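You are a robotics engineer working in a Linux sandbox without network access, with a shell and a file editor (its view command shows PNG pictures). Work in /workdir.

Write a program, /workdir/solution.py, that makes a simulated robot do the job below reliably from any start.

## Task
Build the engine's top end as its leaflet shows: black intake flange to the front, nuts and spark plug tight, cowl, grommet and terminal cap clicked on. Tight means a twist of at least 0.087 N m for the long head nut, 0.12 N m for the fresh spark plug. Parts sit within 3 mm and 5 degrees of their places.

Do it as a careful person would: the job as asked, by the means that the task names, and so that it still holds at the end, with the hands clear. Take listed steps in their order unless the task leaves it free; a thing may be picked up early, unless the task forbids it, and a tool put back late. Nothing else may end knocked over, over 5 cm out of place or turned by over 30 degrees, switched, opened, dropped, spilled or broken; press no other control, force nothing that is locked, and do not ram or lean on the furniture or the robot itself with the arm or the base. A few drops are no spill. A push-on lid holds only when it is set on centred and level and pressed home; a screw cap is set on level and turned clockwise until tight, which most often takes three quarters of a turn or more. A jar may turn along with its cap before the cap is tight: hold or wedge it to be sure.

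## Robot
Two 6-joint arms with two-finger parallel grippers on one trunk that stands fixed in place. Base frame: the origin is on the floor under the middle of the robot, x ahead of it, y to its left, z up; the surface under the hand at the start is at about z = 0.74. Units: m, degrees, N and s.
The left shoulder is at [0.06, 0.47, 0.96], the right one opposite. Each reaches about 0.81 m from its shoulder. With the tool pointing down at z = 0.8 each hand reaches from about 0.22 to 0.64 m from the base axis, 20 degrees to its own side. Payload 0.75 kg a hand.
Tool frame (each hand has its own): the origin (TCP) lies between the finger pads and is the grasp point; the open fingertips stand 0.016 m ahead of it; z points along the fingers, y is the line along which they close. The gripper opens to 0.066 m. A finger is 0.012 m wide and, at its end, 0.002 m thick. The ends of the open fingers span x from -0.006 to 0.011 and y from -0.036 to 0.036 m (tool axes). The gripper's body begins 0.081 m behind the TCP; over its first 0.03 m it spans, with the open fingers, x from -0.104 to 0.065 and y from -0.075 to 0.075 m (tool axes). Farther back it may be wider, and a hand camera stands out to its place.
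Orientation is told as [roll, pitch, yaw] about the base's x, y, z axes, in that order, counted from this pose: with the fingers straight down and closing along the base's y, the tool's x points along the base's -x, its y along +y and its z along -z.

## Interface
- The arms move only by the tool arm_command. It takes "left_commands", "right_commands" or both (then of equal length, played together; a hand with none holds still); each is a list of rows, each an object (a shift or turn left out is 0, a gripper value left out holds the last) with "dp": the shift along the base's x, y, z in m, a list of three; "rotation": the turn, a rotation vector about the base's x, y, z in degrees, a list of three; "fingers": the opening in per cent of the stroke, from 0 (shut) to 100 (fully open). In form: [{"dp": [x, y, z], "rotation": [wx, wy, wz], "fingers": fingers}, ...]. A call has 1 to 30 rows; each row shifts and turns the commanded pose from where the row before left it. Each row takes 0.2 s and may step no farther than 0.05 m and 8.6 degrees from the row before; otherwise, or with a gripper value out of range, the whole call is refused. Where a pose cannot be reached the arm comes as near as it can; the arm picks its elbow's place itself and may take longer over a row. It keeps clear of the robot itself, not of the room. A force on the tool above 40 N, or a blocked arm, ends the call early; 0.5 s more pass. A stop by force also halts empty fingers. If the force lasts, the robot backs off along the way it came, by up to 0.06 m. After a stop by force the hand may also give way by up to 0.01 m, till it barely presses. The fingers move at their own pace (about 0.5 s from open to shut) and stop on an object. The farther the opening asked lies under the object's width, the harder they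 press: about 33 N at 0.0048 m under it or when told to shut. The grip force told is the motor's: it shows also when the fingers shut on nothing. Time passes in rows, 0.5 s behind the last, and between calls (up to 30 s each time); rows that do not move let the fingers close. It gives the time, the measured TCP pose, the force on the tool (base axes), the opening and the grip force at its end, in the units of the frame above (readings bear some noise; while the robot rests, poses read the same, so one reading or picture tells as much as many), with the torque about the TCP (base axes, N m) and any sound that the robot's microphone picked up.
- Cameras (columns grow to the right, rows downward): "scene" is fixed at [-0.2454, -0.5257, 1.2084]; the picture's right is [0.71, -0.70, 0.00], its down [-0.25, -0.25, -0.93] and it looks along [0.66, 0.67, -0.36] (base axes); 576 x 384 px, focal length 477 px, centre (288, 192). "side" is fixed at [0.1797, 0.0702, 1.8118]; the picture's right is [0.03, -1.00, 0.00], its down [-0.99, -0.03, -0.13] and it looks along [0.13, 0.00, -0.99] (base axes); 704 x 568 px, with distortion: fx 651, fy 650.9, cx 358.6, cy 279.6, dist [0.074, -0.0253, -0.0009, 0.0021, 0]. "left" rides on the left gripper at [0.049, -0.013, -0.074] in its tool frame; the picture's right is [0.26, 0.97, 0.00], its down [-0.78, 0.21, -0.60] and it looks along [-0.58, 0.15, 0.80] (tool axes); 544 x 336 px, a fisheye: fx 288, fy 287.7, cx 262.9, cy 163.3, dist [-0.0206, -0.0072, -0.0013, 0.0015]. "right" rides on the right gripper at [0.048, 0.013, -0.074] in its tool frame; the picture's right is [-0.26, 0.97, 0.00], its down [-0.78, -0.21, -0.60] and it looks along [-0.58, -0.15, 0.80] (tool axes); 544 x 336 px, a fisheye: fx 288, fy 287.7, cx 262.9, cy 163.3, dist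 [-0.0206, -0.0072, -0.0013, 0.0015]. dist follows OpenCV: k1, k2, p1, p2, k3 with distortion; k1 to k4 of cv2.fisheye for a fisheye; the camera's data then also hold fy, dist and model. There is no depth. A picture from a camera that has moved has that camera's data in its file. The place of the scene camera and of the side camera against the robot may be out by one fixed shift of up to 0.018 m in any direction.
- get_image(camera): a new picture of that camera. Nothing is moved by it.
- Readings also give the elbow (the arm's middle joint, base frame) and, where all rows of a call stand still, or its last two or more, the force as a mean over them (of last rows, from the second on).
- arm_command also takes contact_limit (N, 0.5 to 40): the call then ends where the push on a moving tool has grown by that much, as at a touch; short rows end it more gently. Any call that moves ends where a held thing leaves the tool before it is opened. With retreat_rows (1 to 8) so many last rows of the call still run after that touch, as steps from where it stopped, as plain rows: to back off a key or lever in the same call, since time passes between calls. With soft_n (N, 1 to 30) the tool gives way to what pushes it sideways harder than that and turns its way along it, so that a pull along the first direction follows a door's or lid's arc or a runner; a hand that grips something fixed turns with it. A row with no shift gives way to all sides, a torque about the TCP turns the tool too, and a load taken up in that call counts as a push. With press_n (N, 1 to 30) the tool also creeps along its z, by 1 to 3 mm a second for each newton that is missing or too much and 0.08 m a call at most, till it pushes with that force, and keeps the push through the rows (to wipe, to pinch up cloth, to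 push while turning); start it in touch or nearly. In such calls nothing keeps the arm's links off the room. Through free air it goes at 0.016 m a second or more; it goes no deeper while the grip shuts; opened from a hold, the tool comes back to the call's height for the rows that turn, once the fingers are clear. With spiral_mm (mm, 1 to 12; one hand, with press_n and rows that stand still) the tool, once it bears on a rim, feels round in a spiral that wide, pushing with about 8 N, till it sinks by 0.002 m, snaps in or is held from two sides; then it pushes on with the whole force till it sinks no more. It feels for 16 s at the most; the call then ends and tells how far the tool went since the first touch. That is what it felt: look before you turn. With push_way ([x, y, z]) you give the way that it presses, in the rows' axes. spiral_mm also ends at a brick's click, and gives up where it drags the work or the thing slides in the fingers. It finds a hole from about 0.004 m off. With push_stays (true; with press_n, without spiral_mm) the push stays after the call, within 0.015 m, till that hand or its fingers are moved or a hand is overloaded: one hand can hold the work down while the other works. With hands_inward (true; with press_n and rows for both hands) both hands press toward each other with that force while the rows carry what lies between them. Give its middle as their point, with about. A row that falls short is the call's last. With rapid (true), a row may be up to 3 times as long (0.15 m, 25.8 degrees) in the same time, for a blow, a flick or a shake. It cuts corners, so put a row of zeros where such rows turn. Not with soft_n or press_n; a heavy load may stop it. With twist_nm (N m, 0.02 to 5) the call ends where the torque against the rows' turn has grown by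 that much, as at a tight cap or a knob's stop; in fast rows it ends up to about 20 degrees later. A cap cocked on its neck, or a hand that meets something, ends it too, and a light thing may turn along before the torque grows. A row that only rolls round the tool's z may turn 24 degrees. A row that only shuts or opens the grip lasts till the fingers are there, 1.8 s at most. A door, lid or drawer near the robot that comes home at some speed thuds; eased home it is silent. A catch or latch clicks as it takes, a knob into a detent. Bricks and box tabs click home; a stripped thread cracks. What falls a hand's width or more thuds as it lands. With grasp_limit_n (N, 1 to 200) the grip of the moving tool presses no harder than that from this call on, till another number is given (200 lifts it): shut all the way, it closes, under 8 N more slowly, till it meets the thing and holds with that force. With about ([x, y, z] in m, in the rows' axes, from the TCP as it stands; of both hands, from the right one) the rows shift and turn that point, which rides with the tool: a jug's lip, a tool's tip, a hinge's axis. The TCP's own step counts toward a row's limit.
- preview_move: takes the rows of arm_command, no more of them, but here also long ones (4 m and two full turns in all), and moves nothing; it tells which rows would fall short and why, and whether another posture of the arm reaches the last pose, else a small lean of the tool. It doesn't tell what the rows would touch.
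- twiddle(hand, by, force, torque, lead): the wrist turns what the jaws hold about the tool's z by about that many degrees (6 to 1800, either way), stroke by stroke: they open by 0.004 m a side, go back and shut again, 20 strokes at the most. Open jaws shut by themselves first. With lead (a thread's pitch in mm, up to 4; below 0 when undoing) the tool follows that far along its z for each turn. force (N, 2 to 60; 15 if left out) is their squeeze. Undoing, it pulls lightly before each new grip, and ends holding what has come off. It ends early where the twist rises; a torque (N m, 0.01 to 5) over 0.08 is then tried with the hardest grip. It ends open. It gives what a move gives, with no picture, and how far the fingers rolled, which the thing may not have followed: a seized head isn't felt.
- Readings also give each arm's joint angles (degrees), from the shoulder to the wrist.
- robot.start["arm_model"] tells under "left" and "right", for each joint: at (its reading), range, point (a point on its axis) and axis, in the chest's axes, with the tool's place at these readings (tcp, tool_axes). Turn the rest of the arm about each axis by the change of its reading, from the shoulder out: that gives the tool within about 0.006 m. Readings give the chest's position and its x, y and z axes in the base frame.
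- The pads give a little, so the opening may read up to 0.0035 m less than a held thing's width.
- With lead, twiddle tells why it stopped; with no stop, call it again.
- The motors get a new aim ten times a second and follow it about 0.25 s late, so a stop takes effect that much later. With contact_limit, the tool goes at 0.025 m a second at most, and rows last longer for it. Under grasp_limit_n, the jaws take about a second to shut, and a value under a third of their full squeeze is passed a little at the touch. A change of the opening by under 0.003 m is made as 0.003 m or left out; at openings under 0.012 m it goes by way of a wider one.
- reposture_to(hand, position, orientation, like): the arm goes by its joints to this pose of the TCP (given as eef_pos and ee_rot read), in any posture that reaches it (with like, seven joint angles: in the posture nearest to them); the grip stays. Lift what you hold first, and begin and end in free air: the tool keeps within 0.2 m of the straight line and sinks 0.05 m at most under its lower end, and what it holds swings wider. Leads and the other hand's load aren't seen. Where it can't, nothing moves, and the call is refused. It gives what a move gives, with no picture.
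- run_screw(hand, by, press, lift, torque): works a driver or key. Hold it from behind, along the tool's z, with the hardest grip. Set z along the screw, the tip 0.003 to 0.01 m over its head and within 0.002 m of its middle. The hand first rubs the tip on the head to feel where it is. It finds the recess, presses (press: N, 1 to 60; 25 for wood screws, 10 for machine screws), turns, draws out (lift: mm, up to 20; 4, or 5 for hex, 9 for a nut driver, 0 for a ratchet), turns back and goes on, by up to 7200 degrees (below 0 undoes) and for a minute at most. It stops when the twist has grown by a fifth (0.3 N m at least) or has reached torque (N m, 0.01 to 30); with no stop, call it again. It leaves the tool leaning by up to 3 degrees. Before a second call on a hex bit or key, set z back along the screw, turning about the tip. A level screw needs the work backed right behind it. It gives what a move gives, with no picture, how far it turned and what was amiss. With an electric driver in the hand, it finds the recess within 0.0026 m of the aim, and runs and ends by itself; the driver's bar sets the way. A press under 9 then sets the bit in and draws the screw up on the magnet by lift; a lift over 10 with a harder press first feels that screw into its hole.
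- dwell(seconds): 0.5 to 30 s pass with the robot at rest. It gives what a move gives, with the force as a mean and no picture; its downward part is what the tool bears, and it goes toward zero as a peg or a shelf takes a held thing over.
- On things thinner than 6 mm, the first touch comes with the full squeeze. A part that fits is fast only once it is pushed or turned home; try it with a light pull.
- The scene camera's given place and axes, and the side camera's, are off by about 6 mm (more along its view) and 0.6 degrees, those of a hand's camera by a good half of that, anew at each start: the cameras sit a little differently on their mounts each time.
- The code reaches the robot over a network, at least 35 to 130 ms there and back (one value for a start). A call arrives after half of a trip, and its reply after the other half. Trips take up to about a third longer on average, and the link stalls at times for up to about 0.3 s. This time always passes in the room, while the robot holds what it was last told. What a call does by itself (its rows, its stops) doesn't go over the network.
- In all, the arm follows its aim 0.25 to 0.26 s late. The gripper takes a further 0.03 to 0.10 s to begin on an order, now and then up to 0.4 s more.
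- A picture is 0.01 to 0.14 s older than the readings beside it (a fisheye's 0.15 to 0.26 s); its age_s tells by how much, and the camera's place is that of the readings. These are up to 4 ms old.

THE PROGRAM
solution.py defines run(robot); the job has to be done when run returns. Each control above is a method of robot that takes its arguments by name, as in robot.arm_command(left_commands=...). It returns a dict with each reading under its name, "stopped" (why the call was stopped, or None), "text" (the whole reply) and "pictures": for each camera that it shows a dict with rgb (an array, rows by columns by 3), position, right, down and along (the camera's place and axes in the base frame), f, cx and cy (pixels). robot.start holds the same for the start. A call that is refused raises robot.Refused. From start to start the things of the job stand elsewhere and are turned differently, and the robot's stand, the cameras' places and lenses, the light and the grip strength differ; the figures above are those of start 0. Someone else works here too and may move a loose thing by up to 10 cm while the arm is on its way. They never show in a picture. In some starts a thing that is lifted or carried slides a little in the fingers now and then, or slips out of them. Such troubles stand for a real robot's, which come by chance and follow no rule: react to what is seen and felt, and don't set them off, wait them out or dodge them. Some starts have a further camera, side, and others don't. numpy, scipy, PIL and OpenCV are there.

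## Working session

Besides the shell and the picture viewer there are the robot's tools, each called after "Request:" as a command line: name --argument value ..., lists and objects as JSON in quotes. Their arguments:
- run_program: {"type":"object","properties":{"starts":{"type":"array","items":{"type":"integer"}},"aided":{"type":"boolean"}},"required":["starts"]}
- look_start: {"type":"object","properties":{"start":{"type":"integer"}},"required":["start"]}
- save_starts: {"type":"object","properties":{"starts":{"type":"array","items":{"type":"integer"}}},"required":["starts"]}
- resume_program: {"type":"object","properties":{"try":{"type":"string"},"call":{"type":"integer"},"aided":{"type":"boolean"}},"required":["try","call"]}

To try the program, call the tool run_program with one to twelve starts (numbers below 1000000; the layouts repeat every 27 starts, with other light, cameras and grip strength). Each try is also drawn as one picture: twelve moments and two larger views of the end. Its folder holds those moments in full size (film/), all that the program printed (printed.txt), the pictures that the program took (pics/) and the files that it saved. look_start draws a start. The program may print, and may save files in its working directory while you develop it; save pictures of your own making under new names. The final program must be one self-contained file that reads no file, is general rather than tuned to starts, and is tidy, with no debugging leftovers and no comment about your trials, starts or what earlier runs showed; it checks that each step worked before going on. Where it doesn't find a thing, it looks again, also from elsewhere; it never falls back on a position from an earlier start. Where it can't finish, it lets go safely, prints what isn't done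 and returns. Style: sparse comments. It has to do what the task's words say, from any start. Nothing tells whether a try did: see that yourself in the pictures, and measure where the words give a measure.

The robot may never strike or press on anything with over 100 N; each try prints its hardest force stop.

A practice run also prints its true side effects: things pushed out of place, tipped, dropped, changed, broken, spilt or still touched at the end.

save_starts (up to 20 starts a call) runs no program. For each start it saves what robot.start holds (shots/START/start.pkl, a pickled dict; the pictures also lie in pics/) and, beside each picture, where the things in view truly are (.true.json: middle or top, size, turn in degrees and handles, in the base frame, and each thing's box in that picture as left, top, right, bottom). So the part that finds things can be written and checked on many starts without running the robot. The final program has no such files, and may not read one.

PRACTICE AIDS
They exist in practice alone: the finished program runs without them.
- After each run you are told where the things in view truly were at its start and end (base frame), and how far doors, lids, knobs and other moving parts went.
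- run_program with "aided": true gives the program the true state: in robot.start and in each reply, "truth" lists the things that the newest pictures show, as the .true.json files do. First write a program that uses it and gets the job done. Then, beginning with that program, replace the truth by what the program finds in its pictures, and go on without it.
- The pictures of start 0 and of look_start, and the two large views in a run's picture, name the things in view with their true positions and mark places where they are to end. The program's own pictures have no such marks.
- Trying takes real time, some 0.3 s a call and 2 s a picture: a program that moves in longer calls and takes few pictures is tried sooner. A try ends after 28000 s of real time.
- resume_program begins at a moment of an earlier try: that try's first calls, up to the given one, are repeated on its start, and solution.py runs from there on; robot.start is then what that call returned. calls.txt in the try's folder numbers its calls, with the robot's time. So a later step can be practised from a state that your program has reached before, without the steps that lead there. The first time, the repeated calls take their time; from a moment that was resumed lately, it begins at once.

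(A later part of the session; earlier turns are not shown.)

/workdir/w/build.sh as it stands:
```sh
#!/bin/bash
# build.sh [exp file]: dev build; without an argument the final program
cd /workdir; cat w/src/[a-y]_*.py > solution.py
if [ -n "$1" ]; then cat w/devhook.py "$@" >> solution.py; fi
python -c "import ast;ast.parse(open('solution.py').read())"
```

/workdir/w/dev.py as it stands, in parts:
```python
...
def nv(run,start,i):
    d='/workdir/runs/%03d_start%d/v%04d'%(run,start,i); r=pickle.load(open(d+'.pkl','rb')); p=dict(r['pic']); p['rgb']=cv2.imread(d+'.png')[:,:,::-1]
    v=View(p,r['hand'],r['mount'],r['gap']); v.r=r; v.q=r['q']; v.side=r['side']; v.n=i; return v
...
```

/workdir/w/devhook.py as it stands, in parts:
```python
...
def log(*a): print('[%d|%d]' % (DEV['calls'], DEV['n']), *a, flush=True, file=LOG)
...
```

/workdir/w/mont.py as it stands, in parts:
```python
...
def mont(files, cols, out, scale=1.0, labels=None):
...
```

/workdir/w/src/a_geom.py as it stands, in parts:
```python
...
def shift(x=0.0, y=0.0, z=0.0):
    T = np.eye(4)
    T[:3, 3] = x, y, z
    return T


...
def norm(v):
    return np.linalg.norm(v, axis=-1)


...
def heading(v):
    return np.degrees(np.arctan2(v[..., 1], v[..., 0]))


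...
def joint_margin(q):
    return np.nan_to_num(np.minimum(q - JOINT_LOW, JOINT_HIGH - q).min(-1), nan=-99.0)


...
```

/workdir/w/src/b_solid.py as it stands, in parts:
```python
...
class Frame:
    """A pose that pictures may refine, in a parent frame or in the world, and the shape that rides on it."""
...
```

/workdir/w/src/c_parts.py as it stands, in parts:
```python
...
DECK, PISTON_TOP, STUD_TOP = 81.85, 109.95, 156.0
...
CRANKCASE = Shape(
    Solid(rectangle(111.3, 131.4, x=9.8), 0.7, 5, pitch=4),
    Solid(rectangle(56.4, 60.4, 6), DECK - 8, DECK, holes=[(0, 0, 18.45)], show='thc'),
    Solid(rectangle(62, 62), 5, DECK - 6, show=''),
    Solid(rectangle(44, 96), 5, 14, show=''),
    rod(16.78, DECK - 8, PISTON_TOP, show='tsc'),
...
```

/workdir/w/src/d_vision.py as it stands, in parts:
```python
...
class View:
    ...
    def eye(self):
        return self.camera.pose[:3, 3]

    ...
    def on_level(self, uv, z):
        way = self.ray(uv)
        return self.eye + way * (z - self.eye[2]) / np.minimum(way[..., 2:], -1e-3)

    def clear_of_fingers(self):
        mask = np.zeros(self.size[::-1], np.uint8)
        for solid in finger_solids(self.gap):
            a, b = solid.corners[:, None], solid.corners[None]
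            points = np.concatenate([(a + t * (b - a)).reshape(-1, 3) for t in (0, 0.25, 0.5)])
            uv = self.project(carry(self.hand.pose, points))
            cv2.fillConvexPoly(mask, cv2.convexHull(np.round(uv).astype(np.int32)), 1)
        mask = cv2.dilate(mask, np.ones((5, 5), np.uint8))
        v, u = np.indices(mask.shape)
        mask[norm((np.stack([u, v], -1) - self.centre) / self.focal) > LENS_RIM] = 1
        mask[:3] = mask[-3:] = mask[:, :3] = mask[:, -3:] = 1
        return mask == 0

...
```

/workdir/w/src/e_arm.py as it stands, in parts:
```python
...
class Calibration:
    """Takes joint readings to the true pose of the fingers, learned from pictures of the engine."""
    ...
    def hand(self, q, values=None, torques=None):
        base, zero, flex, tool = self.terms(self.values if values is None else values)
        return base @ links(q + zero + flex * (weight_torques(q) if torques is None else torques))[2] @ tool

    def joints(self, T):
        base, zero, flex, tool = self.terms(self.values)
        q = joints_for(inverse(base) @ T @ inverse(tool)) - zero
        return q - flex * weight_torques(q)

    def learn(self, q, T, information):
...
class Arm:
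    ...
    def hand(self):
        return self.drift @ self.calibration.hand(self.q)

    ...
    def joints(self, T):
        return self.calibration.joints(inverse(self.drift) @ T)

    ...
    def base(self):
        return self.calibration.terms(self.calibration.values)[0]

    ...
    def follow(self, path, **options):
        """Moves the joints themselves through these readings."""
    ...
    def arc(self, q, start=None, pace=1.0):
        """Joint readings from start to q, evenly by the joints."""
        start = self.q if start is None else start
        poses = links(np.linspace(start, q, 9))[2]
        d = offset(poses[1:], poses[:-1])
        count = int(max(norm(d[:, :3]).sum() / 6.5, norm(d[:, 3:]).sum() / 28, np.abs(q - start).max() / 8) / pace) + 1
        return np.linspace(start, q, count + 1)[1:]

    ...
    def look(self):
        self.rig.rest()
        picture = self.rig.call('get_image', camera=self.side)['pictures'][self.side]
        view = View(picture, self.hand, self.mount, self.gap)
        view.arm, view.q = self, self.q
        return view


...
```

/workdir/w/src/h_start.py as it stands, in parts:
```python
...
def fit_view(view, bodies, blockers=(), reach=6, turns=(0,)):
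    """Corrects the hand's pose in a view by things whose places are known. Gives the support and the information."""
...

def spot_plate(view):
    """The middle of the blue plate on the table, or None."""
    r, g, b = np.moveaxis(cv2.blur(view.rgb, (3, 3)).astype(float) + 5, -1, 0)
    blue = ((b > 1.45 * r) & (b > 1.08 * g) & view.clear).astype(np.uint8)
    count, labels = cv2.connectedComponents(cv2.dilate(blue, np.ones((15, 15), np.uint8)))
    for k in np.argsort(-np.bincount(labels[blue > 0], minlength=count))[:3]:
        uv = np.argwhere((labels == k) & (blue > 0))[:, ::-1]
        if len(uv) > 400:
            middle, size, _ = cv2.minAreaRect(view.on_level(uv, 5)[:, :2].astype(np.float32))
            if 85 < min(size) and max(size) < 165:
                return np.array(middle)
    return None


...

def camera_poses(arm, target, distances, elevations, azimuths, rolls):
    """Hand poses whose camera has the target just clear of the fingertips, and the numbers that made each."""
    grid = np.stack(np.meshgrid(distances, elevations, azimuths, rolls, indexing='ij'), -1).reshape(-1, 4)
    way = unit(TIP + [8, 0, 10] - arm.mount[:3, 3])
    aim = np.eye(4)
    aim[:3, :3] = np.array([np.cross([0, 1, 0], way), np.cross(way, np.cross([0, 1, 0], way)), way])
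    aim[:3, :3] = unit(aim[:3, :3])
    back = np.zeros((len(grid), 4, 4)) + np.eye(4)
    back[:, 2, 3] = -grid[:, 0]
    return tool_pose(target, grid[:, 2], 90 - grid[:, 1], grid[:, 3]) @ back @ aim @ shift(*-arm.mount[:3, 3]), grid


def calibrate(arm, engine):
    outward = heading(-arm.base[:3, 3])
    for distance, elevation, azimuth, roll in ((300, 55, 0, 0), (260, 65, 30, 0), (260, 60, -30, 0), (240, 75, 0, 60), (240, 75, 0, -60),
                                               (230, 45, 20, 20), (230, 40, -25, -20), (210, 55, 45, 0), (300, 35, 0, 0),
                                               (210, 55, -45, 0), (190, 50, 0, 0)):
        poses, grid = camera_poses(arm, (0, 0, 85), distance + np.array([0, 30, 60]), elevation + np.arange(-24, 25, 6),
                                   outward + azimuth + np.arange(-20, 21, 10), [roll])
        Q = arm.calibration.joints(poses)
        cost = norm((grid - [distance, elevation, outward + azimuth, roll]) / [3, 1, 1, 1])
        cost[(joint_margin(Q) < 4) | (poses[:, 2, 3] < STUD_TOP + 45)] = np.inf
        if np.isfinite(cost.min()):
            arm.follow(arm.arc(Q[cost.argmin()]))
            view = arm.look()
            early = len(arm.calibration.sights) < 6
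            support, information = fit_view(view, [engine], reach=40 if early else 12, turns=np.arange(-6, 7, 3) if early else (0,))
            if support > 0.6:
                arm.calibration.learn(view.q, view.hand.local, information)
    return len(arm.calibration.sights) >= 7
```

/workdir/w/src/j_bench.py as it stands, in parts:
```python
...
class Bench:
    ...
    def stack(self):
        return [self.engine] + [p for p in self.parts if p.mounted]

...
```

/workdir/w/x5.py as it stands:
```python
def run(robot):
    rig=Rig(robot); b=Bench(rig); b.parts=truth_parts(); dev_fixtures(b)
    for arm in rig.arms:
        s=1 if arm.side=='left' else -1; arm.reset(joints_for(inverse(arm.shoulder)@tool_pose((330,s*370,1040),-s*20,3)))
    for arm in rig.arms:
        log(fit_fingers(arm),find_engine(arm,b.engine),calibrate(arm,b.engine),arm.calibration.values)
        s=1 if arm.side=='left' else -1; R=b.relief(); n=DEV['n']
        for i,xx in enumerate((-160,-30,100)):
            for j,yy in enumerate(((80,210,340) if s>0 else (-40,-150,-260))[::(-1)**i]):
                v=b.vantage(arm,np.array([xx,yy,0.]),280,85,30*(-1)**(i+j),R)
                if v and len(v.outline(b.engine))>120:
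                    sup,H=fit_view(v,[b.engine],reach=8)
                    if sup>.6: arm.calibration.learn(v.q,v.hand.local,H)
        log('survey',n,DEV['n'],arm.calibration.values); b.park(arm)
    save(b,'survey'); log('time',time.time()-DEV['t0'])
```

Request:
run_program --starts '[117,118,119,120,121,122,123,124,125]' --aided true

```text
start 117: the program crashed; ended at 14 s after 12 calls; force stops 0; side effects: none; picture: runs/035_start117/film.png
truly, at the start (base frame, m): base gasket middle [0.355, 0.2, 0.756], turned -90.0 degrees; cylinder barrel middle [0.446, 0.143, 0.764], turned -70.0 degrees; copper head gasket middle [0.356, 0.113, 0.756], turned -86.0 degrees; cylinder head middle [0.331, 0.292, 0.754], turned 174.0 degrees; head washer middle [0.335, -0.229, 0.756], turned -90.0 degrees; head washer middle [0.335, -0.273, 0.756], turned -90.0 degrees; head washer middle [0.332, -0.328, 0.75], turned -95.0 degrees; head washer middle [0.335, -0.361, 0.756], turned -90.0 degrees; long head nut middle [0.476, -0.169, 0.748], turned -101.0 degrees; long head nut middle [0.28, -0.235, 0.748], turned -67.0 degrees; long head nut middle [0.286, -0.276, 0.745], turned -169.0 degrees; long head nut middle [0.446, -0.276, 0.745], turned -167.0 degrees; fresh spark plug middle [0.465, -0.22, 0.767], turned -90.0 degrees; red cowl middle [0.485, -0.354, 0.761], turned -86.0 degrees; cowl grommet middle [0.579, -0.167, 0.747], turned -58.0 degrees; terminal cap middle [0.704, -0.268, 0.749], turned 40.0 degrees
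truly, at the end (base frame, m): base gasket middle [0.355, 0.2, 0.756], turned -90.0 degrees; cylinder barrel middle [0.446, 0.143, 0.764], turned -70.0 degrees; copper head gasket middle [0.356, 0.113, 0.756], turned -86.0 degrees; cylinder head middle [0.331, 0.292, 0.754], turned 174.0 degrees; head washer middle [0.335, -0.229, 0.756], turned -90.0 degrees; head washer middle [0.335, -0.273, 0.756], turned -90.0 degrees; head washer middle [0.332, -0.328, 0.75], turned -95.0 degrees; head washer middle [0.335, -0.361, 0.756], turned -90.0 degrees; long head nut middle [0.476, -0.169, 0.748], turned -101.0 degrees; long head nut middle [0.28, -0.235, 0.748], turned -67.0 degrees; long head nut middle [0.286, -0.276, 0.745], turned -169.0 degrees; long head nut middle [0.446, -0.276, 0.745], turned -167.0 degrees; fresh spark plug middle [0.465, -0.22, 0.767], turned -90.0 degrees; red cowl middle [0.485, -0.354, 0.761], turned -86.0 degrees; cowl grommet middle [0.579, -0.167, 0.747], turned -58.0 degrees; terminal cap middle [0.704, -0.268, 0.749], turned 40.0 degrees
  r = _umath_linalg.det(a, signature=signature)
Traceback (most recent call last):
  File "solution.py", line 1264, in run
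    log(fit_fingers(arm),find_engine(arm,b.engine),calibrate(arm,b.engine),arm.calibration.values)
                         ~~~~~~~~~~~^^^^^^^^^^^^^^
  File "solution.py", line 974, in find_engine
    arm.follow(arm.arc(q))
               ~~~~~~~^^^
  File "solution.py", line 692, in arc
    d = offset(poses[1:], poses[:-1])
  File "solution.py", line 51, in offset
    rotation = Rotation.from_matrix(A[..., :3, :3] @ np.swapaxes(B[..., :3, :3], -1, -2))
  File "scipy/spatial/transform/_rotation.pyx", line 1159, in scipy.spatial.transform._rotation.Rotation.from_matrix
numpy.linalg.LinAlgError: SVD did not converge

start 118: the program ran to its end; ended at 195 s after 144 calls; force stops 0; side effects: none; picture: runs/035_start118/film.png
truly, at the start (base frame, m): base gasket middle [0.355, 0.3, 0.756], turned -90.0 degrees; cylinder barrel middle [0.458, 0.206, 0.764], turned 29.0 degrees; copper head gasket middle [0.355, 0.21, 0.756], turned -90.0 degrees; cylinder head middle [0.637, 0.314, 0.754], turned -28.0 degrees; head washer middle [0.336, -0.129, 0.756], turned -90.0 degrees; head washer middle [0.329, -0.161, 0.747], turned -91.0 degrees; head washer middle [0.335, -0.217, 0.756], turned -90.0 degrees; head washer middle [0.335, -0.261, 0.756], turned -90.0 degrees; long head nut middle [0.404, -0.016, 0.745], turned 96.0 degrees; long head nut middle [0.382, -0.167, 0.745], turned 137.0 degrees; long head nut middle [0.288, -0.209, 0.748], turned -64.0 degrees; long head nut middle [0.431, -0.275, 0.748], turned -86.0 degrees; fresh spark plug middle [0.465, -0.12, 0.767], turned -90.0 degrees; red cowl middle [0.463, -0.207, 0.761], turned -106.0 degrees; cowl grommet middle [0.527, -0.103, 0.747], turned -96.0 degrees; terminal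 cap middle [0.558, -0.183, 0.756], turned -70.0 degrees
truly, at the end (base frame, m): base gasket middle [0.355, 0.3, 0.756], turned -90.0 degrees; cylinder barrel middle [0.458, 0.206, 0.764], turned 29.0 degrees; copper head gasket middle [0.355, 0.21, 0.756], turned -90.0 degrees; cylinder head middle [0.637, 0.314, 0.754], turned -28.0 degrees; head washer middle [0.336, -0.129, 0.756], turned -90.0 degrees; head washer middle [0.329, -0.161, 0.747], turned -91.0 degrees; head washer middle [0.335, -0.217, 0.756], turned -90.0 degrees; head washer middle [0.335, -0.261, 0.756], turned -90.0 degrees; long head nut middle [0.404, -0.016, 0.745], turned 96.0 degrees; long head nut middle [0.382, -0.167, 0.745], turned 137.0 degrees; long head nut middle [0.288, -0.209, 0.748], turned -64.0 degrees; long head nut middle [0.431, -0.275, 0.748], turned -86.0 degrees; fresh spark plug middle [0.465, -0.12, 0.767], turned -90.0 degrees; red cowl middle [0.463, -0.207, 0.761], turned -106.0 degrees; cowl grommet middle [0.527, -0.103, 0.747], turned -96.0 degrees; terminal cap middle [0.558, -0.183, 0.756], turned -70.0 degrees
saved survey 144

start 119: the program ran to its end; ended at 204 s after 144 calls; force stops 0; side effects: none; picture: runs/035_start119/film.png
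truly, at the start (base frame, m): base gasket middle [0.303, 0.402, 0.756], turned -89.0 degrees; cylinder barrel middle [0.446, 0.316, 0.764], turned -131.0 degrees; copper head gasket middle [0.305, 0.31, 0.756], turned -90.0 degrees; cylinder head middle [0.486, 0.421, 0.754], turned 111.0 degrees; head washer middle [0.285, -0.029, 0.756], turned -90.0 degrees; head washer middle [0.286, -0.06, 0.747], turned -92.0 degrees; head washer middle [0.285, -0.117, 0.756], turned -90.0 degrees; head washer middle [0.285, -0.161, 0.756], turned -90.0 degrees; long head nut middle [0.369, 0.052, 0.745], turned -179.0 degrees; long head nut middle [0.352, -0.09, 0.748], turned -120.0 degrees; long head nut middle [0.334, -0.033, 0.745], turned -161.0 degrees; long head nut middle [0.463, -0.033, 0.748], turned -105.0 degrees; fresh spark plug middle [0.415, -0.02, 0.767], turned -90.0 degrees; red cowl middle [0.445, -0.126, 0.761], turned -105.0 degrees; cowl grommet middle [0.542, 0.074, 0.747], turned -97.0 degrees; terminal cap middle [0.521, -0.039, 0.756], turned -60.0 degrees
truly, at the end (base frame, m): base gasket middle [0.303, 0.402, 0.756], turned -89.0 degrees; cylinder barrel middle [0.446, 0.316, 0.764], turned -131.0 degrees; copper head gasket middle [0.305, 0.31, 0.756], turned -90.0 degrees; cylinder head middle [0.486, 0.421, 0.754], turned 111.0 degrees; head washer middle [0.285, -0.029, 0.756], turned -90.0 degrees; head washer middle [0.286, -0.06, 0.747], turned -92.0 degrees; head washer middle [0.285, -0.117, 0.756], turned -90.0 degrees; head washer middle [0.285, -0.161, 0.756], turned -90.0 degrees; long head nut middle [0.369, 0.052, 0.745], turned -179.0 degrees; long head nut middle [0.352, -0.09, 0.748], turned -120.0 degrees; long head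 nut middle [0.334, -0.033, 0.745], turned -161.0 degrees; long head nut middle [0.463, -0.033, 0.748], turned -105.0 degrees; fresh spark plug middle [0.415, -0.02, 0.767], turned -90.0 degrees; red cowl middle [0.445, -0.126, 0.761], turned -105.0 degrees; cowl grommet middle [0.542, 0.074, 0.747], turned -97.0 degrees; terminal cap middle [0.521, -0.039, 0.756], turned -60.0 degrees
saved survey 144

start 120: the program ran to its end; ended at 199 s after 144 calls; force stops 0; side effects: none; picture: runs/035_start120/film.png
truly, at the start (base frame, m): base gasket middle [0.355, 0.3, 0.756], turned -90.0 degrees; cylinder barrel middle [0.446, 0.32, 0.764], turned 69.0 degrees; copper head gasket middle [0.355, 0.21, 0.756], turned -90.0 degrees; cylinder head middle [0.477, 0.185, 0.754], turned -100.0 degrees; head washer middle [0.335, -0.129, 0.756], turned -90.0 degrees; head washer middle [0.333, -0.186, 0.747], turned -92.0 degrees; head washer middle [0.335, -0.217, 0.756], turned -90.0 degrees; head washer middle [0.335, -0.261, 0.756], turned -90.0 degrees; long head nut middle [0.415, -0.042, 0.745], turned -21.0 degrees; long head nut middle [0.359, -0.087, 0.748], turned -54.0 degrees; long head nut middle [0.298, -0.144, 0.748], turned -95.0 degrees; long head nut middle [0.401, -0.24, 0.745], turned 37.0 degrees; fresh spark plug middle [0.465, -0.12, 0.767], turned -90.0 degrees; red cowl middle [0.468, -0.237, 0.761], turned -80.0 degrees; cowl grommet middle [0.565, -0.083, 0.747], turned -71.0 degrees; terminal cap middle [0.629, -0.158, 0.756], turned -119.0 degrees
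truly, at the end (base frame, m): base gasket middle [0.355, 0.3, 0.756], turned -90.0 degrees; cylinder barrel middle [0.446, 0.32, 0.764], turned 69.0 degrees; copper head gasket middle [0.355, 0.21, 0.756], turned -90.0 degrees; cylinder head middle [0.477, 0.185, 0.754], turned -100.0 degrees; head washer middle [0.335, -0.129, 0.756], turned -90.0 degrees; head washer middle [0.333, -0.186, 0.747], turned -92.0 degrees; head washer middle [0.335, -0.217, 0.756], turned -90.0 degrees; head washer middle [0.335, -0.261, 0.756], turned -90.0 degrees; long head nut middle [0.415, -0.042, 0.745], turned -21.0 degrees; long head nut middle [0.359, -0.087, 0.748], turned -54.0 degrees; long head nut middle [0.298, -0.144, 0.748], turned -95.0 degrees; long head nut middle [0.401, -0.24, 0.745], turned 37.0 degrees; fresh spark plug middle [0.465, -0.12, 0.767], turned -90.0 degrees; red cowl middle [0.468, -0.237, 0.761], turned -80.0 degrees; cowl grommet middle [0.565, -0.083, 0.747], turned -71.0 degrees; terminal cap middle [0.629, -0.158, 0.756], turned -119.0 degrees
saved survey 144

start 121: the program ran to its end; ended at 200 s after 144 calls; force stops 0; side effects: none; picture: runs/035_start121/film.png
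truly, at the start (base frame, m): base gasket middle [0.355, 0.3, 0.756], turned -90.0 degrees; cylinder barrel middle [0.47, 0.19, 0.764], turned 45.0 degrees; copper head gasket middle [0.355, 0.215, 0.756], turned -91.0 degrees; cylinder head middle [0.437, 0.315, 0.754], turned 93.0 degrees; head washer middle [0.335, -0.129, 0.756], turned -90.0 degrees; head washer middle [0.335, -0.173, 0.756], turned -90.0 degrees; head washer middle [0.337, -0.229, 0.747], turned -103.0 degrees; head washer middle [0.335, -0.261, 0.756], turned -90.0 degrees; long head nut middle [0.482, -0.074, 0.748], turned -112.0 degrees; long head nut middle [0.4, -0.129, 0.745], turned -133.0 degrees; long head nut middle [0.283, -0.144, 0.748], turned -65.0 degrees; long head nut middle [0.491, -0.162, 0.748], turned -125.0 degrees; fresh spark plug middle [0.465, -0.12, 0.767], turned -90.0 degrees; red cowl middle [0.477, -0.236, 0.761], turned -93.0 degrees; cowl grommet middle [0.618, -0.142, 0.747], turned -105.0 degrees; terminal cap middle [0.59, -0.245, 0.749], turned -154.0 degrees
truly, at the end (base frame, m): base gasket middle [0.355, 0.3, 0.756], turned -90.0 degrees; cylinder barrel middle [0.47, 0.19, 0.764], turned 45.0 degrees; copper head gasket middle [0.355, 0.215, 0.756], turned -91.0 degrees; cylinder head middle [0.437, 0.315, 0.754], turned 93.0 degrees; head washer middle [0.335, -0.129, 0.756], turned -90.0 degrees; head washer middle [0.335, -0.173, 0.756], turned -90.0 degrees; head washer middle [0.337, -0.229, 0.747], turned -103.0 degrees; head washer middle [0.335, -0.261, 0.756], turned -90.0 degrees; long head nut middle [0.4, -0.129, 0.745], turned -133.0 degrees; long head nut middle [0.283, -0.144, 0.748], turned -65.0 degrees; long head nut middle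 [0.491, -0.162, 0.748], turned -125.0 degrees; fresh spark plug middle [0.465, -0.12, 0.767], turned -90.0 degrees; red cowl middle [0.477, -0.236, 0.761], turned -93.0 degrees; cowl grommet middle [0.618, -0.142, 0.747], turned -105.0 degrees; terminal cap middle [0.59, -0.245, 0.749], turned -154.0 degrees; wound line spool middle [0.35, 0.495, 0.759], turned -90.0 degrees
saved survey 144

start 122: the program crashed; ended at 108 s after 83 calls; force stops 0; side effects: none; picture: runs/035_start122/film.png
truly, at the start (base frame, m): base gasket middle [0.404, 0.346, 0.756], turned -92.0 degrees; cylinder barrel middle [0.521, 0.286, 0.764], turned -35.0 degrees; copper head gasket middle [0.402, 0.262, 0.756], turned -93.0 degrees; cylinder head middle [0.627, 0.346, 0.754], turned 104.0 degrees; head washer middle [0.385, -0.079, 0.756], turned -90.0 degrees; head washer middle [0.385, -0.123, 0.756], turned -90.0 degrees; head washer middle [0.387, -0.154, 0.747], turned -92.0 degrees; head washer middle [0.385, -0.211, 0.756], turned -90.0 degrees; long head nut middle [0.339, 0.016, 0.748], turned -126.0 degrees; long head nut middle [0.346, -0.085, 0.745], turned -104.0 degrees; long head nut middle [0.448, -0.114, 0.748], turned -71.0 degrees; long head nut middle [0.438, -0.179, 0.748], turned -96.0 degrees; fresh spark plug middle [0.515, -0.07, 0.767], turned -90.0 degrees; red cowl middle [0.54, -0.172, 0.761], turned -105.0 degrees; cowl grommet middle [0.609, -0.056, 0.747], turned 60.0 degrees; terminal cap middle [0.621, -0.143, 0.756], turned -88.0 degrees
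truly, at the end (base frame, m): base gasket middle [0.404, 0.346, 0.756], turned -92.0 degrees; cylinder barrel middle [0.521, 0.286, 0.764], turned -35.0 degrees; copper head gasket middle [0.402, 0.262, 0.756], turned -93.0 degrees; cylinder head middle [0.627, 0.346, 0.754], turned 104.0 degrees; head washer middle [0.385, -0.079, 0.756], turned -90.0 degrees; head washer middle [0.385, -0.123, 0.756], turned -90.0 degrees; head washer middle [0.387, -0.154, 0.747], turned -92.0 degrees; head washer middle [0.385, -0.211, 0.756], turned -90.0 degrees; long head nut middle [0.339, 0.016, 0.748], turned -126.0 degrees; long head nut middle [0.346, -0.085, 0.745], turned -104.0 degrees; long head nut middle [0.448, -0.114, 0.748], turned -71.0 degrees; long head nut middle [0.438, -0.179, 0.748], turned -96.0 degrees; fresh spark plug middle [0.515, -0.07, 0.767], turned -90.0 degrees; red cowl middle [0.54, -0.172, 0.761], turned -105.0 degrees; cowl grommet middle [0.609, -0.056, 0.747], turned 60.0 degrees; terminal cap middle [0.621, -0.143, 0.756], turned -88.0 degrees
  r = _umath_linalg.det(a, signature=signature)
Traceback (most recent call last):
  File "solution.py", line 1264, in run
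    log(fit_fingers(arm),find_engine(arm,b.engine),calibrate(arm,b.engine),arm.calibration.values)
                         ~~~~~~~~~~~^^^^^^^^^^^^^^
  File "solution.py", line 974, in find_engine
    arm.follow(arm.arc(q))
               ~~~~~~~^^^
  File "solution.py", line 692, in arc
    d = offset(poses[1:], poses[:-1])
  File "solution.py", line 51, in offset
    rotation = Rotation.from_matrix(A[..., :3, :3] @ np.swapaxes(B[..., :3, :3], -1, -2))
  File "scipy/spatial/transform/_rotation.pyx", line 1159, in scipy.spatial.transform._rotation.Rotation.from_matrix
numpy.linalg.LinAlgError: SVD did not converge

start 123: the program ran to its end; ended at 198 s after 144 calls; force stops 0; side effects: none; picture: runs/035_start123/film.png
truly, at the start (base frame, m): base gasket middle [0.305, 0.35, 0.756], turned -90.0 degrees; cylinder barrel middle [0.477, 0.217, 0.764], turned 108.0 degrees; copper head gasket middle [0.305, 0.26, 0.756], turned -90.0 degrees; cylinder head middle [0.424, 0.343, 0.754], turned 69.0 degrees; head washer middle [0.285, -0.079, 0.756], turned -90.0 degrees; head washer middle [0.282, -0.135, 0.747], turned -80.0 degrees; head washer middle [0.285, -0.167, 0.756], turned -90.0 degrees; head washer middle [0.285, -0.211, 0.756], turned -90.0 degrees; long head nut middle [0.406, -0.017, 0.745], turned 157.0 degrees; long head nut middle [0.358, -0.116, 0.748], turned -101.0 degrees; long head nut middle [0.248, -0.087, 0.745], turned 7.0 degrees; long head nut middle [0.447, -0.107, 0.748], turned -77.0 degrees; fresh spark plug middle [0.415, -0.07, 0.767], turned -90.0 degrees; red cowl middle [0.45, -0.173, 0.761], turned -96.0 degrees; cowl grommet middle [0.558, 0.038, 0.747], turned -127.0 degrees; terminal cap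 middle [0.505, -0.085, 0.756], turned -92.0 degrees
truly, at the end (base frame, m): base gasket middle [0.305, 0.35, 0.756], turned -90.0 degrees; cylinder barrel middle [0.477, 0.217, 0.764], turned 108.0 degrees; copper head gasket middle [0.305, 0.26, 0.756], turned -90.0 degrees; cylinder head middle [0.424, 0.343, 0.754], turned 69.0 degrees; head washer middle [0.285, -0.079, 0.756], turned -90.0 degrees; head washer middle [0.282, -0.135, 0.747], turned -80.0 degrees; head washer middle [0.285, -0.167, 0.756], turned -90.0 degrees; head washer middle [0.285, -0.211, 0.756], turned -90.0 degrees; long head nut middle [0.406, -0.017, 0.745], turned 157.0 degrees; long head nut middle [0.358, -0.116, 0.748], turned -101.0 degrees; long head nut middle [0.248, -0.087, 0.745], turned 7.0 degrees; long head nut middle [0.447, -0.107, 0.748], turned -77.0 degrees; fresh spark plug middle [0.415, -0.07, 0.767], turned -90.0 degrees; red cowl middle [0.45, -0.173, 0.761], turned -96.0 degrees; cowl grommet middle [0.558, 0.038, 0.747], turned -127.0 degrees; terminal cap middle [0.505, -0.085, 0.756], turned -92.0 degrees
saved survey 144

start 124: the program crashed; ended at 13 s after 12 calls; force stops 0; side effects: none; picture: runs/035_start124/film.png
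truly, at the start (base frame, m): base gasket middle [0.355, 0.25, 0.756], turned -90.0 degrees; cylinder barrel middle [0.454, 0.177, 0.764], turned -46.0 degrees; copper head gasket middle [0.353, 0.165, 0.756], turned -89.0 degrees; cylinder head middle [0.391, 0.022, 0.754], turned 96.0 degrees; head washer middle [0.335, -0.179, 0.756], turned -90.0 degrees; head washer middle [0.335, -0.223, 0.756], turned -90.0 degrees; head washer middle [0.335, -0.267, 0.756], turned -90.0 degrees; head washer middle [0.338, -0.297, 0.747], turned -87.0 degrees; long head nut middle [0.403, -0.233, 0.748], turned -92.0 degrees; long head nut middle [0.438, -0.214, 0.745], turned -145.0 degrees; long head nut middle [0.385, -0.265, 0.745], turned 2.0 degrees; long head nut middle [0.389, -0.32, 0.745], turned -82.0 degrees; fresh spark plug middle [0.465, -0.17, 0.767], turned -90.0 degrees; red cowl middle [0.471, -0.3, 0.761], turned -90.0 degrees; cowl grommet middle [0.585, -0.172, 0.747], turned -101.0 degrees; terminal cap middle [0.531, -0.165, 0.756], turned -56.0 degrees
truly, at the end (base frame, m): base gasket middle [0.355, 0.25, 0.756], turned -90.0 degrees; cylinder barrel middle [0.454, 0.177, 0.764], turned -46.0 degrees; copper head gasket middle [0.353, 0.165, 0.756], turned -89.0 degrees; cylinder head middle [0.391, 0.022, 0.754], turned 96.0 degrees; head washer middle [0.335, -0.179, 0.756], turned -90.0 degrees; head washer middle [0.335, -0.223, 0.756], turned -90.0 degrees; head washer middle [0.335, -0.267, 0.756], turned -90.0 degrees; head washer middle [0.338, -0.297, 0.747], turned -87.0 degrees; long head nut middle [0.403, -0.233, 0.748], turned -92.0 degrees; long head nut middle [0.438, -0.214, 0.745], turned -145.0 degrees; long head nut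 middle [0.385, -0.265, 0.745], turned 2.0 degrees; long head nut middle [0.389, -0.32, 0.745], turned -82.0 degrees; fresh spark plug middle [0.465, -0.17, 0.767], turned -90.0 degrees; red cowl middle [0.471, -0.3, 0.761], turned -90.0 degrees; cowl grommet middle [0.585, -0.172, 0.747], turned -101.0 degrees; terminal cap middle [0.531, -0.165, 0.756], turned -56.0 degrees
  r = _umath_linalg.det(a, signature=signature)
Traceback (most recent call last):
  File "solution.py", line 1264, in run
    log(fit_fingers(arm),find_engine(arm,b.engine),calibrate(arm,b.engine),arm.calibration.values)
                         ~~~~~~~~~~~^^^^^^^^^^^^^^
  File "solution.py", line 974, in find_engine
    arm.follow(arm.arc(q))
               ~~~~~~~^^^
  File "solution.py", line 692, in arc
    d = offset(poses[1:], poses[:-1])
  File "solution.py", line 51, in offset
    rotation = Rotation.from_matrix(A[..., :3, :3] @ np.swapaxes(B[..., :3, :3], -1, -2))
  File "scipy/spatial/transform/_rotation.pyx", line 1159, in scipy.spatial.transform._rotation.Rotation.from_matrix
numpy.linalg.LinAlgError: SVD did not converge

start 125: the program ran to its end; ended at 189 s after 144 calls; force stops 0; side effects: none; picture: runs/035_start125/film.png
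truly, at the start (base frame, m): base gasket middle [0.455, 0.3, 0.756], turned -90.0 degrees; cylinder barrel middle [0.676, 0.21, 0.764], turned 133.0 degrees; copper head gasket middle [0.455, 0.21, 0.756], turned -90.0 degrees; cylinder head middle [0.563, 0.303, 0.754], turned -26.0 degrees; head washer middle [0.435, -0.129, 0.756], turned -90.0 degrees; head washer middle [0.434, -0.161, 0.747], turned -101.0 degrees; head washer middle [0.435, -0.217, 0.756], turned -90.0 degrees; head washer middle [0.435, -0.261, 0.756], turned -90.0 degrees; long head nut middle [0.585, -0.073, 0.745], turned 118.0 degrees; long head nut middle [0.397, -0.123, 0.748], turned -95.0 degrees; long head nut middle [0.476, -0.128, 0.748], turned -77.0 degrees; long head nut middle [0.514, -0.207, 0.748], turned -115.0 degrees; fresh spark plug middle [0.555, -0.149, 0.749], turned 162.0 degrees; red cowl middle [0.608, -0.246, 0.761], turned -75.0 degrees; cowl grommet middle [0.641, -0.148, 0.747], turned -88.0 degrees; terminal cap middle [0.681, -0.199, 0.749], turned 169.0 degrees
truly, at the end (base frame, m): base gasket middle [0.455, 0.3, 0.756], turned -90.0 degrees; cylinder barrel middle [0.676, 0.21, 0.764], turned 133.0 degrees; copper head gasket middle [0.455, 0.21, 0.756], turned -90.0 degrees; cylinder head middle [0.563, 0.303, 0.754], turned -26.0 degrees; head washer middle [0.435, -0.129, 0.756], turned -90.0 degrees; head washer middle [0.434, -0.161, 0.747], turned -101.0 degrees; head washer middle [0.435, -0.217, 0.756], turned -90.0 degrees; head washer middle [0.435, -0.261, 0.756], turned -90.0 degrees; long head nut middle [0.585, -0.073, 0.745], turned 118.0 degrees; long head nut middle [0.397, -0.123, 0.748], turned -95.0 degrees; long head nut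 middle [0.476, -0.128, 0.748], turned -77.0 degrees; long head nut middle [0.514, -0.207, 0.748], turned -115.0 degrees; fresh spark plug middle [0.555, -0.149, 0.749], turned 162.0 degrees; red cowl middle [0.608, -0.246, 0.761], turned -75.0 degrees; cowl grommet middle [0.641, -0.148, 0.747], turned -88.0 degrees; terminal cap middle [0.681, -0.199, 0.749], turned 169.0 degrees
saved survey 144
```

```bash
cd /workdir; for d in runs/035*; do echo $d $(grep -c . $d/log.txt) $(grep -E "True|False" $d/log.txt | cut -d' ' -f2-4 | tr '\n' ' ') $(grep -E "STOP|time" $d/log.txt | cut -c1-150); done; df -h /workdir | tail -1; du -sh runs
```

```text
runs/035_start117 0
runs/035_start118 6 True True True True True True [144|46] time 129.32318830490112
runs/035_start119 6 True True True True True True [144|46] time 128.83475303649902
runs/035_start120 6 True True True True True True [144|46] time 128.65659403800964
runs/035_start121 6 True True True True True True [144|46] time 127.58089232444763
runs/035_start122 2 True True True
runs/035_start123 6 True True True True True True [144|46] time 126.29997897148132
runs/035_start124 0
runs/035_start125 6 True True True True True True [144|46] time 122.28105640411377
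/dev/vda        252G  3.1G   79G   4% /
1.5G	runs
```

```bash
cd /workdir; cat > w/k2.py <<'E'
exec(open('/workdir/w/dev.py').read())
ims=[]
for s,i in ((117,2),(122,25),(124,2)):
    v=nv(35,s,i); m=spot_plate(v); print(s,m)
    r, g, b = np.moveaxis(cv2.blur(v.rgb, (3, 3)).astype(float) + 5, -1, 0); blue=(b > 1.45 * r) & (b > 1.08 * g) & v.clear
    a=v.rgb[:,:,::-1].copy(); ims.append(a[::-1,::-1].copy()); 
    if m is not None:
        e=Frame(np.eye(4),CRANKCASE); v.hand.local=shift(*[9.75,0]-m)@v.hand.local; print(fit_view(v,[e],reach=30,turns=np.arange(-12,13,3))[0])
    a=a.copy(); a[blue]=(255,0,255); ims.append(a[::-1,::-1].copy())
mont(ims,2,'/workdir/w/m.png',.8)
E
python w/k2.py
```

```text
117 None
122 None
124 None
```

View /workdir/w/m.png

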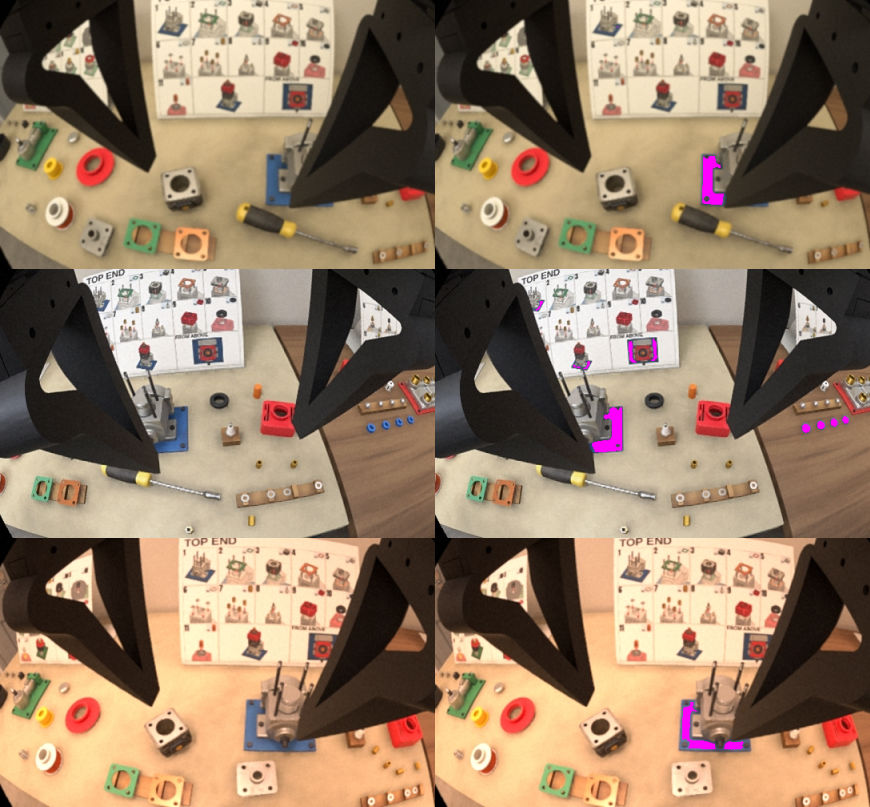

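```bash
cd /workdir; python - <<'E'
p='w/src/d_vision.py'; s=open(p).read()
s=s.replace('''    def clear_of_fingers(self):''','''    def tints(self):
        """Brightness, redness and blueness of each pixel as logarithms, counted from those of the table."""
        rgb = np.log(cv2.GaussianBlur(self.rgb.astype(np.float32), (0, 0), 0.8) + 6)
        v, u = np.nonzero(self.clear[::6, ::6])
        x, y, _ = self.on_level(6 * np.c_[u, v], 0).T
        table = (np.abs(x + 30) < 180) & (np.abs(y - 30) < 330)
        r, g, b = np.moveaxis(rgb - np.median(rgb[6 * v, 6 * u][table | (table.sum() < 80)], 0), -1, 0)
        return np.stack([g, r - g, b - g], -1)

    def clear_of_fingers(self):''')
open(p,'w').write(s)
p='w/src/h_start.py'; s=open(p).read()
a=s.index('def spot_plate'); b=s.index('def camera_poses')
s=s[:a]+s[b:]
a=s.index('def calibrate')
s=s[:a]+'''def aim(arm, target, distance, elevation, azimuth, roll=0):
    """Looks at the target from above all things, as nearly from there as the arm can."""
    azimuth += heading(np.subtract(target, arm.base[:3, 3]))
    poses, grid = camera_poses(arm, target, distance + np.array([0, 30, 60]), elevation + np.arange(-24, 25, 6),
                               azimuth + np.arange(-20, 21, 10), [roll])
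    Q = arm.calibration.joints(poses)
    cost = norm((grid - [distance, elevation, azimuth, roll]) / [3, 1, 1, 1])
    cost[(joint_margin(Q) < 4) | (poses[:, 2, 3] < STUD_TOP + 45)] = np.inf
    if np.isinf(cost.min()):
        return None
    arm.follow(arm.arc(Q[cost.argmin()]))
    return arm.look()


def blue_patches(view):
    """Middle and size of each blue patch on the table, the largest first."""
    _, red, blue = np.moveaxis(view.tints(), -1, 0)
    mask = ((blue - red > 0.75) & (blue > 0.35) & view.clear).astype(np.uint8)
    count, labels = cv2.connectedComponents(cv2.dilate(mask, np.ones((15, 15), np.uint8)))
    for k in np.argsort(-np.bincount(labels[mask > 0], minlength=count))[:4]:
        uv = np.argwhere((labels == k) & (mask > 0))[:, ::-1]
        if len(uv) > 120:
            middle, size, _ = cv2.minAreaRect(view.on_level(uv, 5)[:, :2].astype(np.float32))
            if norm(np.array(middle)) < 240:
                yield np.array(middle), size


def find_engine(arm, engine):
    """Sets the world frame by the engine on its blue plate."""
    targets = [(0, 20), (-60, -80), (-60, 120), (80, -80), (80, 120)]
    for _ in range(12):
        view = aim(arm, (*targets.pop(0), 0), 400, 55, 0) if targets else None
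        for middle, size in list(blue_patches(view))[::-1] if view else []:
            targets.insert(0, middle)
            if 85 < min(size) and max(size) < 165:
                start, moved = view.hand.local, shift(*[9.75, 0] - middle)
                view.hand.local = moved @ start
                support, information = fit_view(view, [engine], reach=30, turns=np.arange(-12, 13, 3))
                if support > 0.55:
                    arm.calibration = Calibration(moved @ arm.calibration.shoulder)
                    arm.calibration.learn(view.q, view.hand.local, information)
                    return True
                view.hand.local = start
    return False


def calibrate(arm, engine):
    for place in ((300, 55, 0, 0), (260, 65, 30, 0), (260, 60, -30, 0), (240, 75, 0, 60), (240, 75, 0, -60), (230, 45, 20, 20),
                  (230, 40, -25, -20), (210, 55, 45, 0), (300, 35, 0, 0), (210, 55, -45, 0), (190, 50, 0, 0)):
        view = aim(arm, (0, 0, 85), *place)
        if view:
            early = len(arm.calibration.sights) < 6
            support, information = fit_view(view, [engine], reach=40 if early else 12, turns=np.arange(-6, 7, 3) if early else (0,))
            if support > 0.6:
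                arm.calibration.learn(view.q, view.hand.local, information)
    return len(arm.calibration.sights) >= 7
'''
open(p,'w').write(s)
E
cat > w/k2.py <<'E'
exec(open('/workdir/w/dev.py').read())
for r,s,i in ((35,117,2),(35,122,25),(35,124,2),(34,108,2),(34,108,25),(34,109,2),(34,110,2),(34,111,25),(34,112,2),(35,125,25)):
    v=nv(r,s,i); print(s,[(m.round(),np.round(z)) for m,z in blue_patches(v)])
E
python w/k2.py; w/build.sh w/x5.py
```

```text
117 [(array([ -0., -43.]), array([ 40., 109.]))]
122 [(array([41., 48.]), array([106.,  60.]))]
124 [(array([-21., -44.]), array([104., 126.]))]
108 [(array([-68.,  17.]), array([104., 127.]))]
108 [(array([-30.,  28.]), array([127., 111.]))]
109 [(array([-39.,  39.]), array([108., 127.]))]
110 [(array([ 36., -20.]), array([104., 126.]))]
111 [(array([-60.,  39.]), array([129., 105.]))]
112 [(array([ -6., -29.]), array([126., 107.]))]
125 [(array([104.,  27.]), array([127., 107.]))]
```

```bash
cd /workdir; python - <<'E'
p='w/src/h_start.py'; s=open(p).read()
s=s.replace('''    targets = [(0, 20), (-60, -80), (-60, 120), (80, -80), (80, 120)]
    for _ in range(12):
        view = aim(arm, (*targets.pop(0), 0), 400, 55, 0) if targets else None
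        for middle, size in list(blue_patches(view))[::-1] if view else []:
            targets.insert(0, middle)
''','''    targets, tried = [(0, 20), (-60, -80), (-60, 120), (80, -80), (80, 120)], []
    while targets:
        tried.append(targets.pop(0))
        view = aim(arm, (*tried[-1], 0), 400, 55, 0)
        for middle, size in blue_patches(view) if view else []:
            if norm(np.subtract(tried, middle)).min() > 20:
                targets.insert(0, middle)
''')
open(p,'w').write(s)
E
w/build.sh w/x5.py
```

```text
(no output)
```

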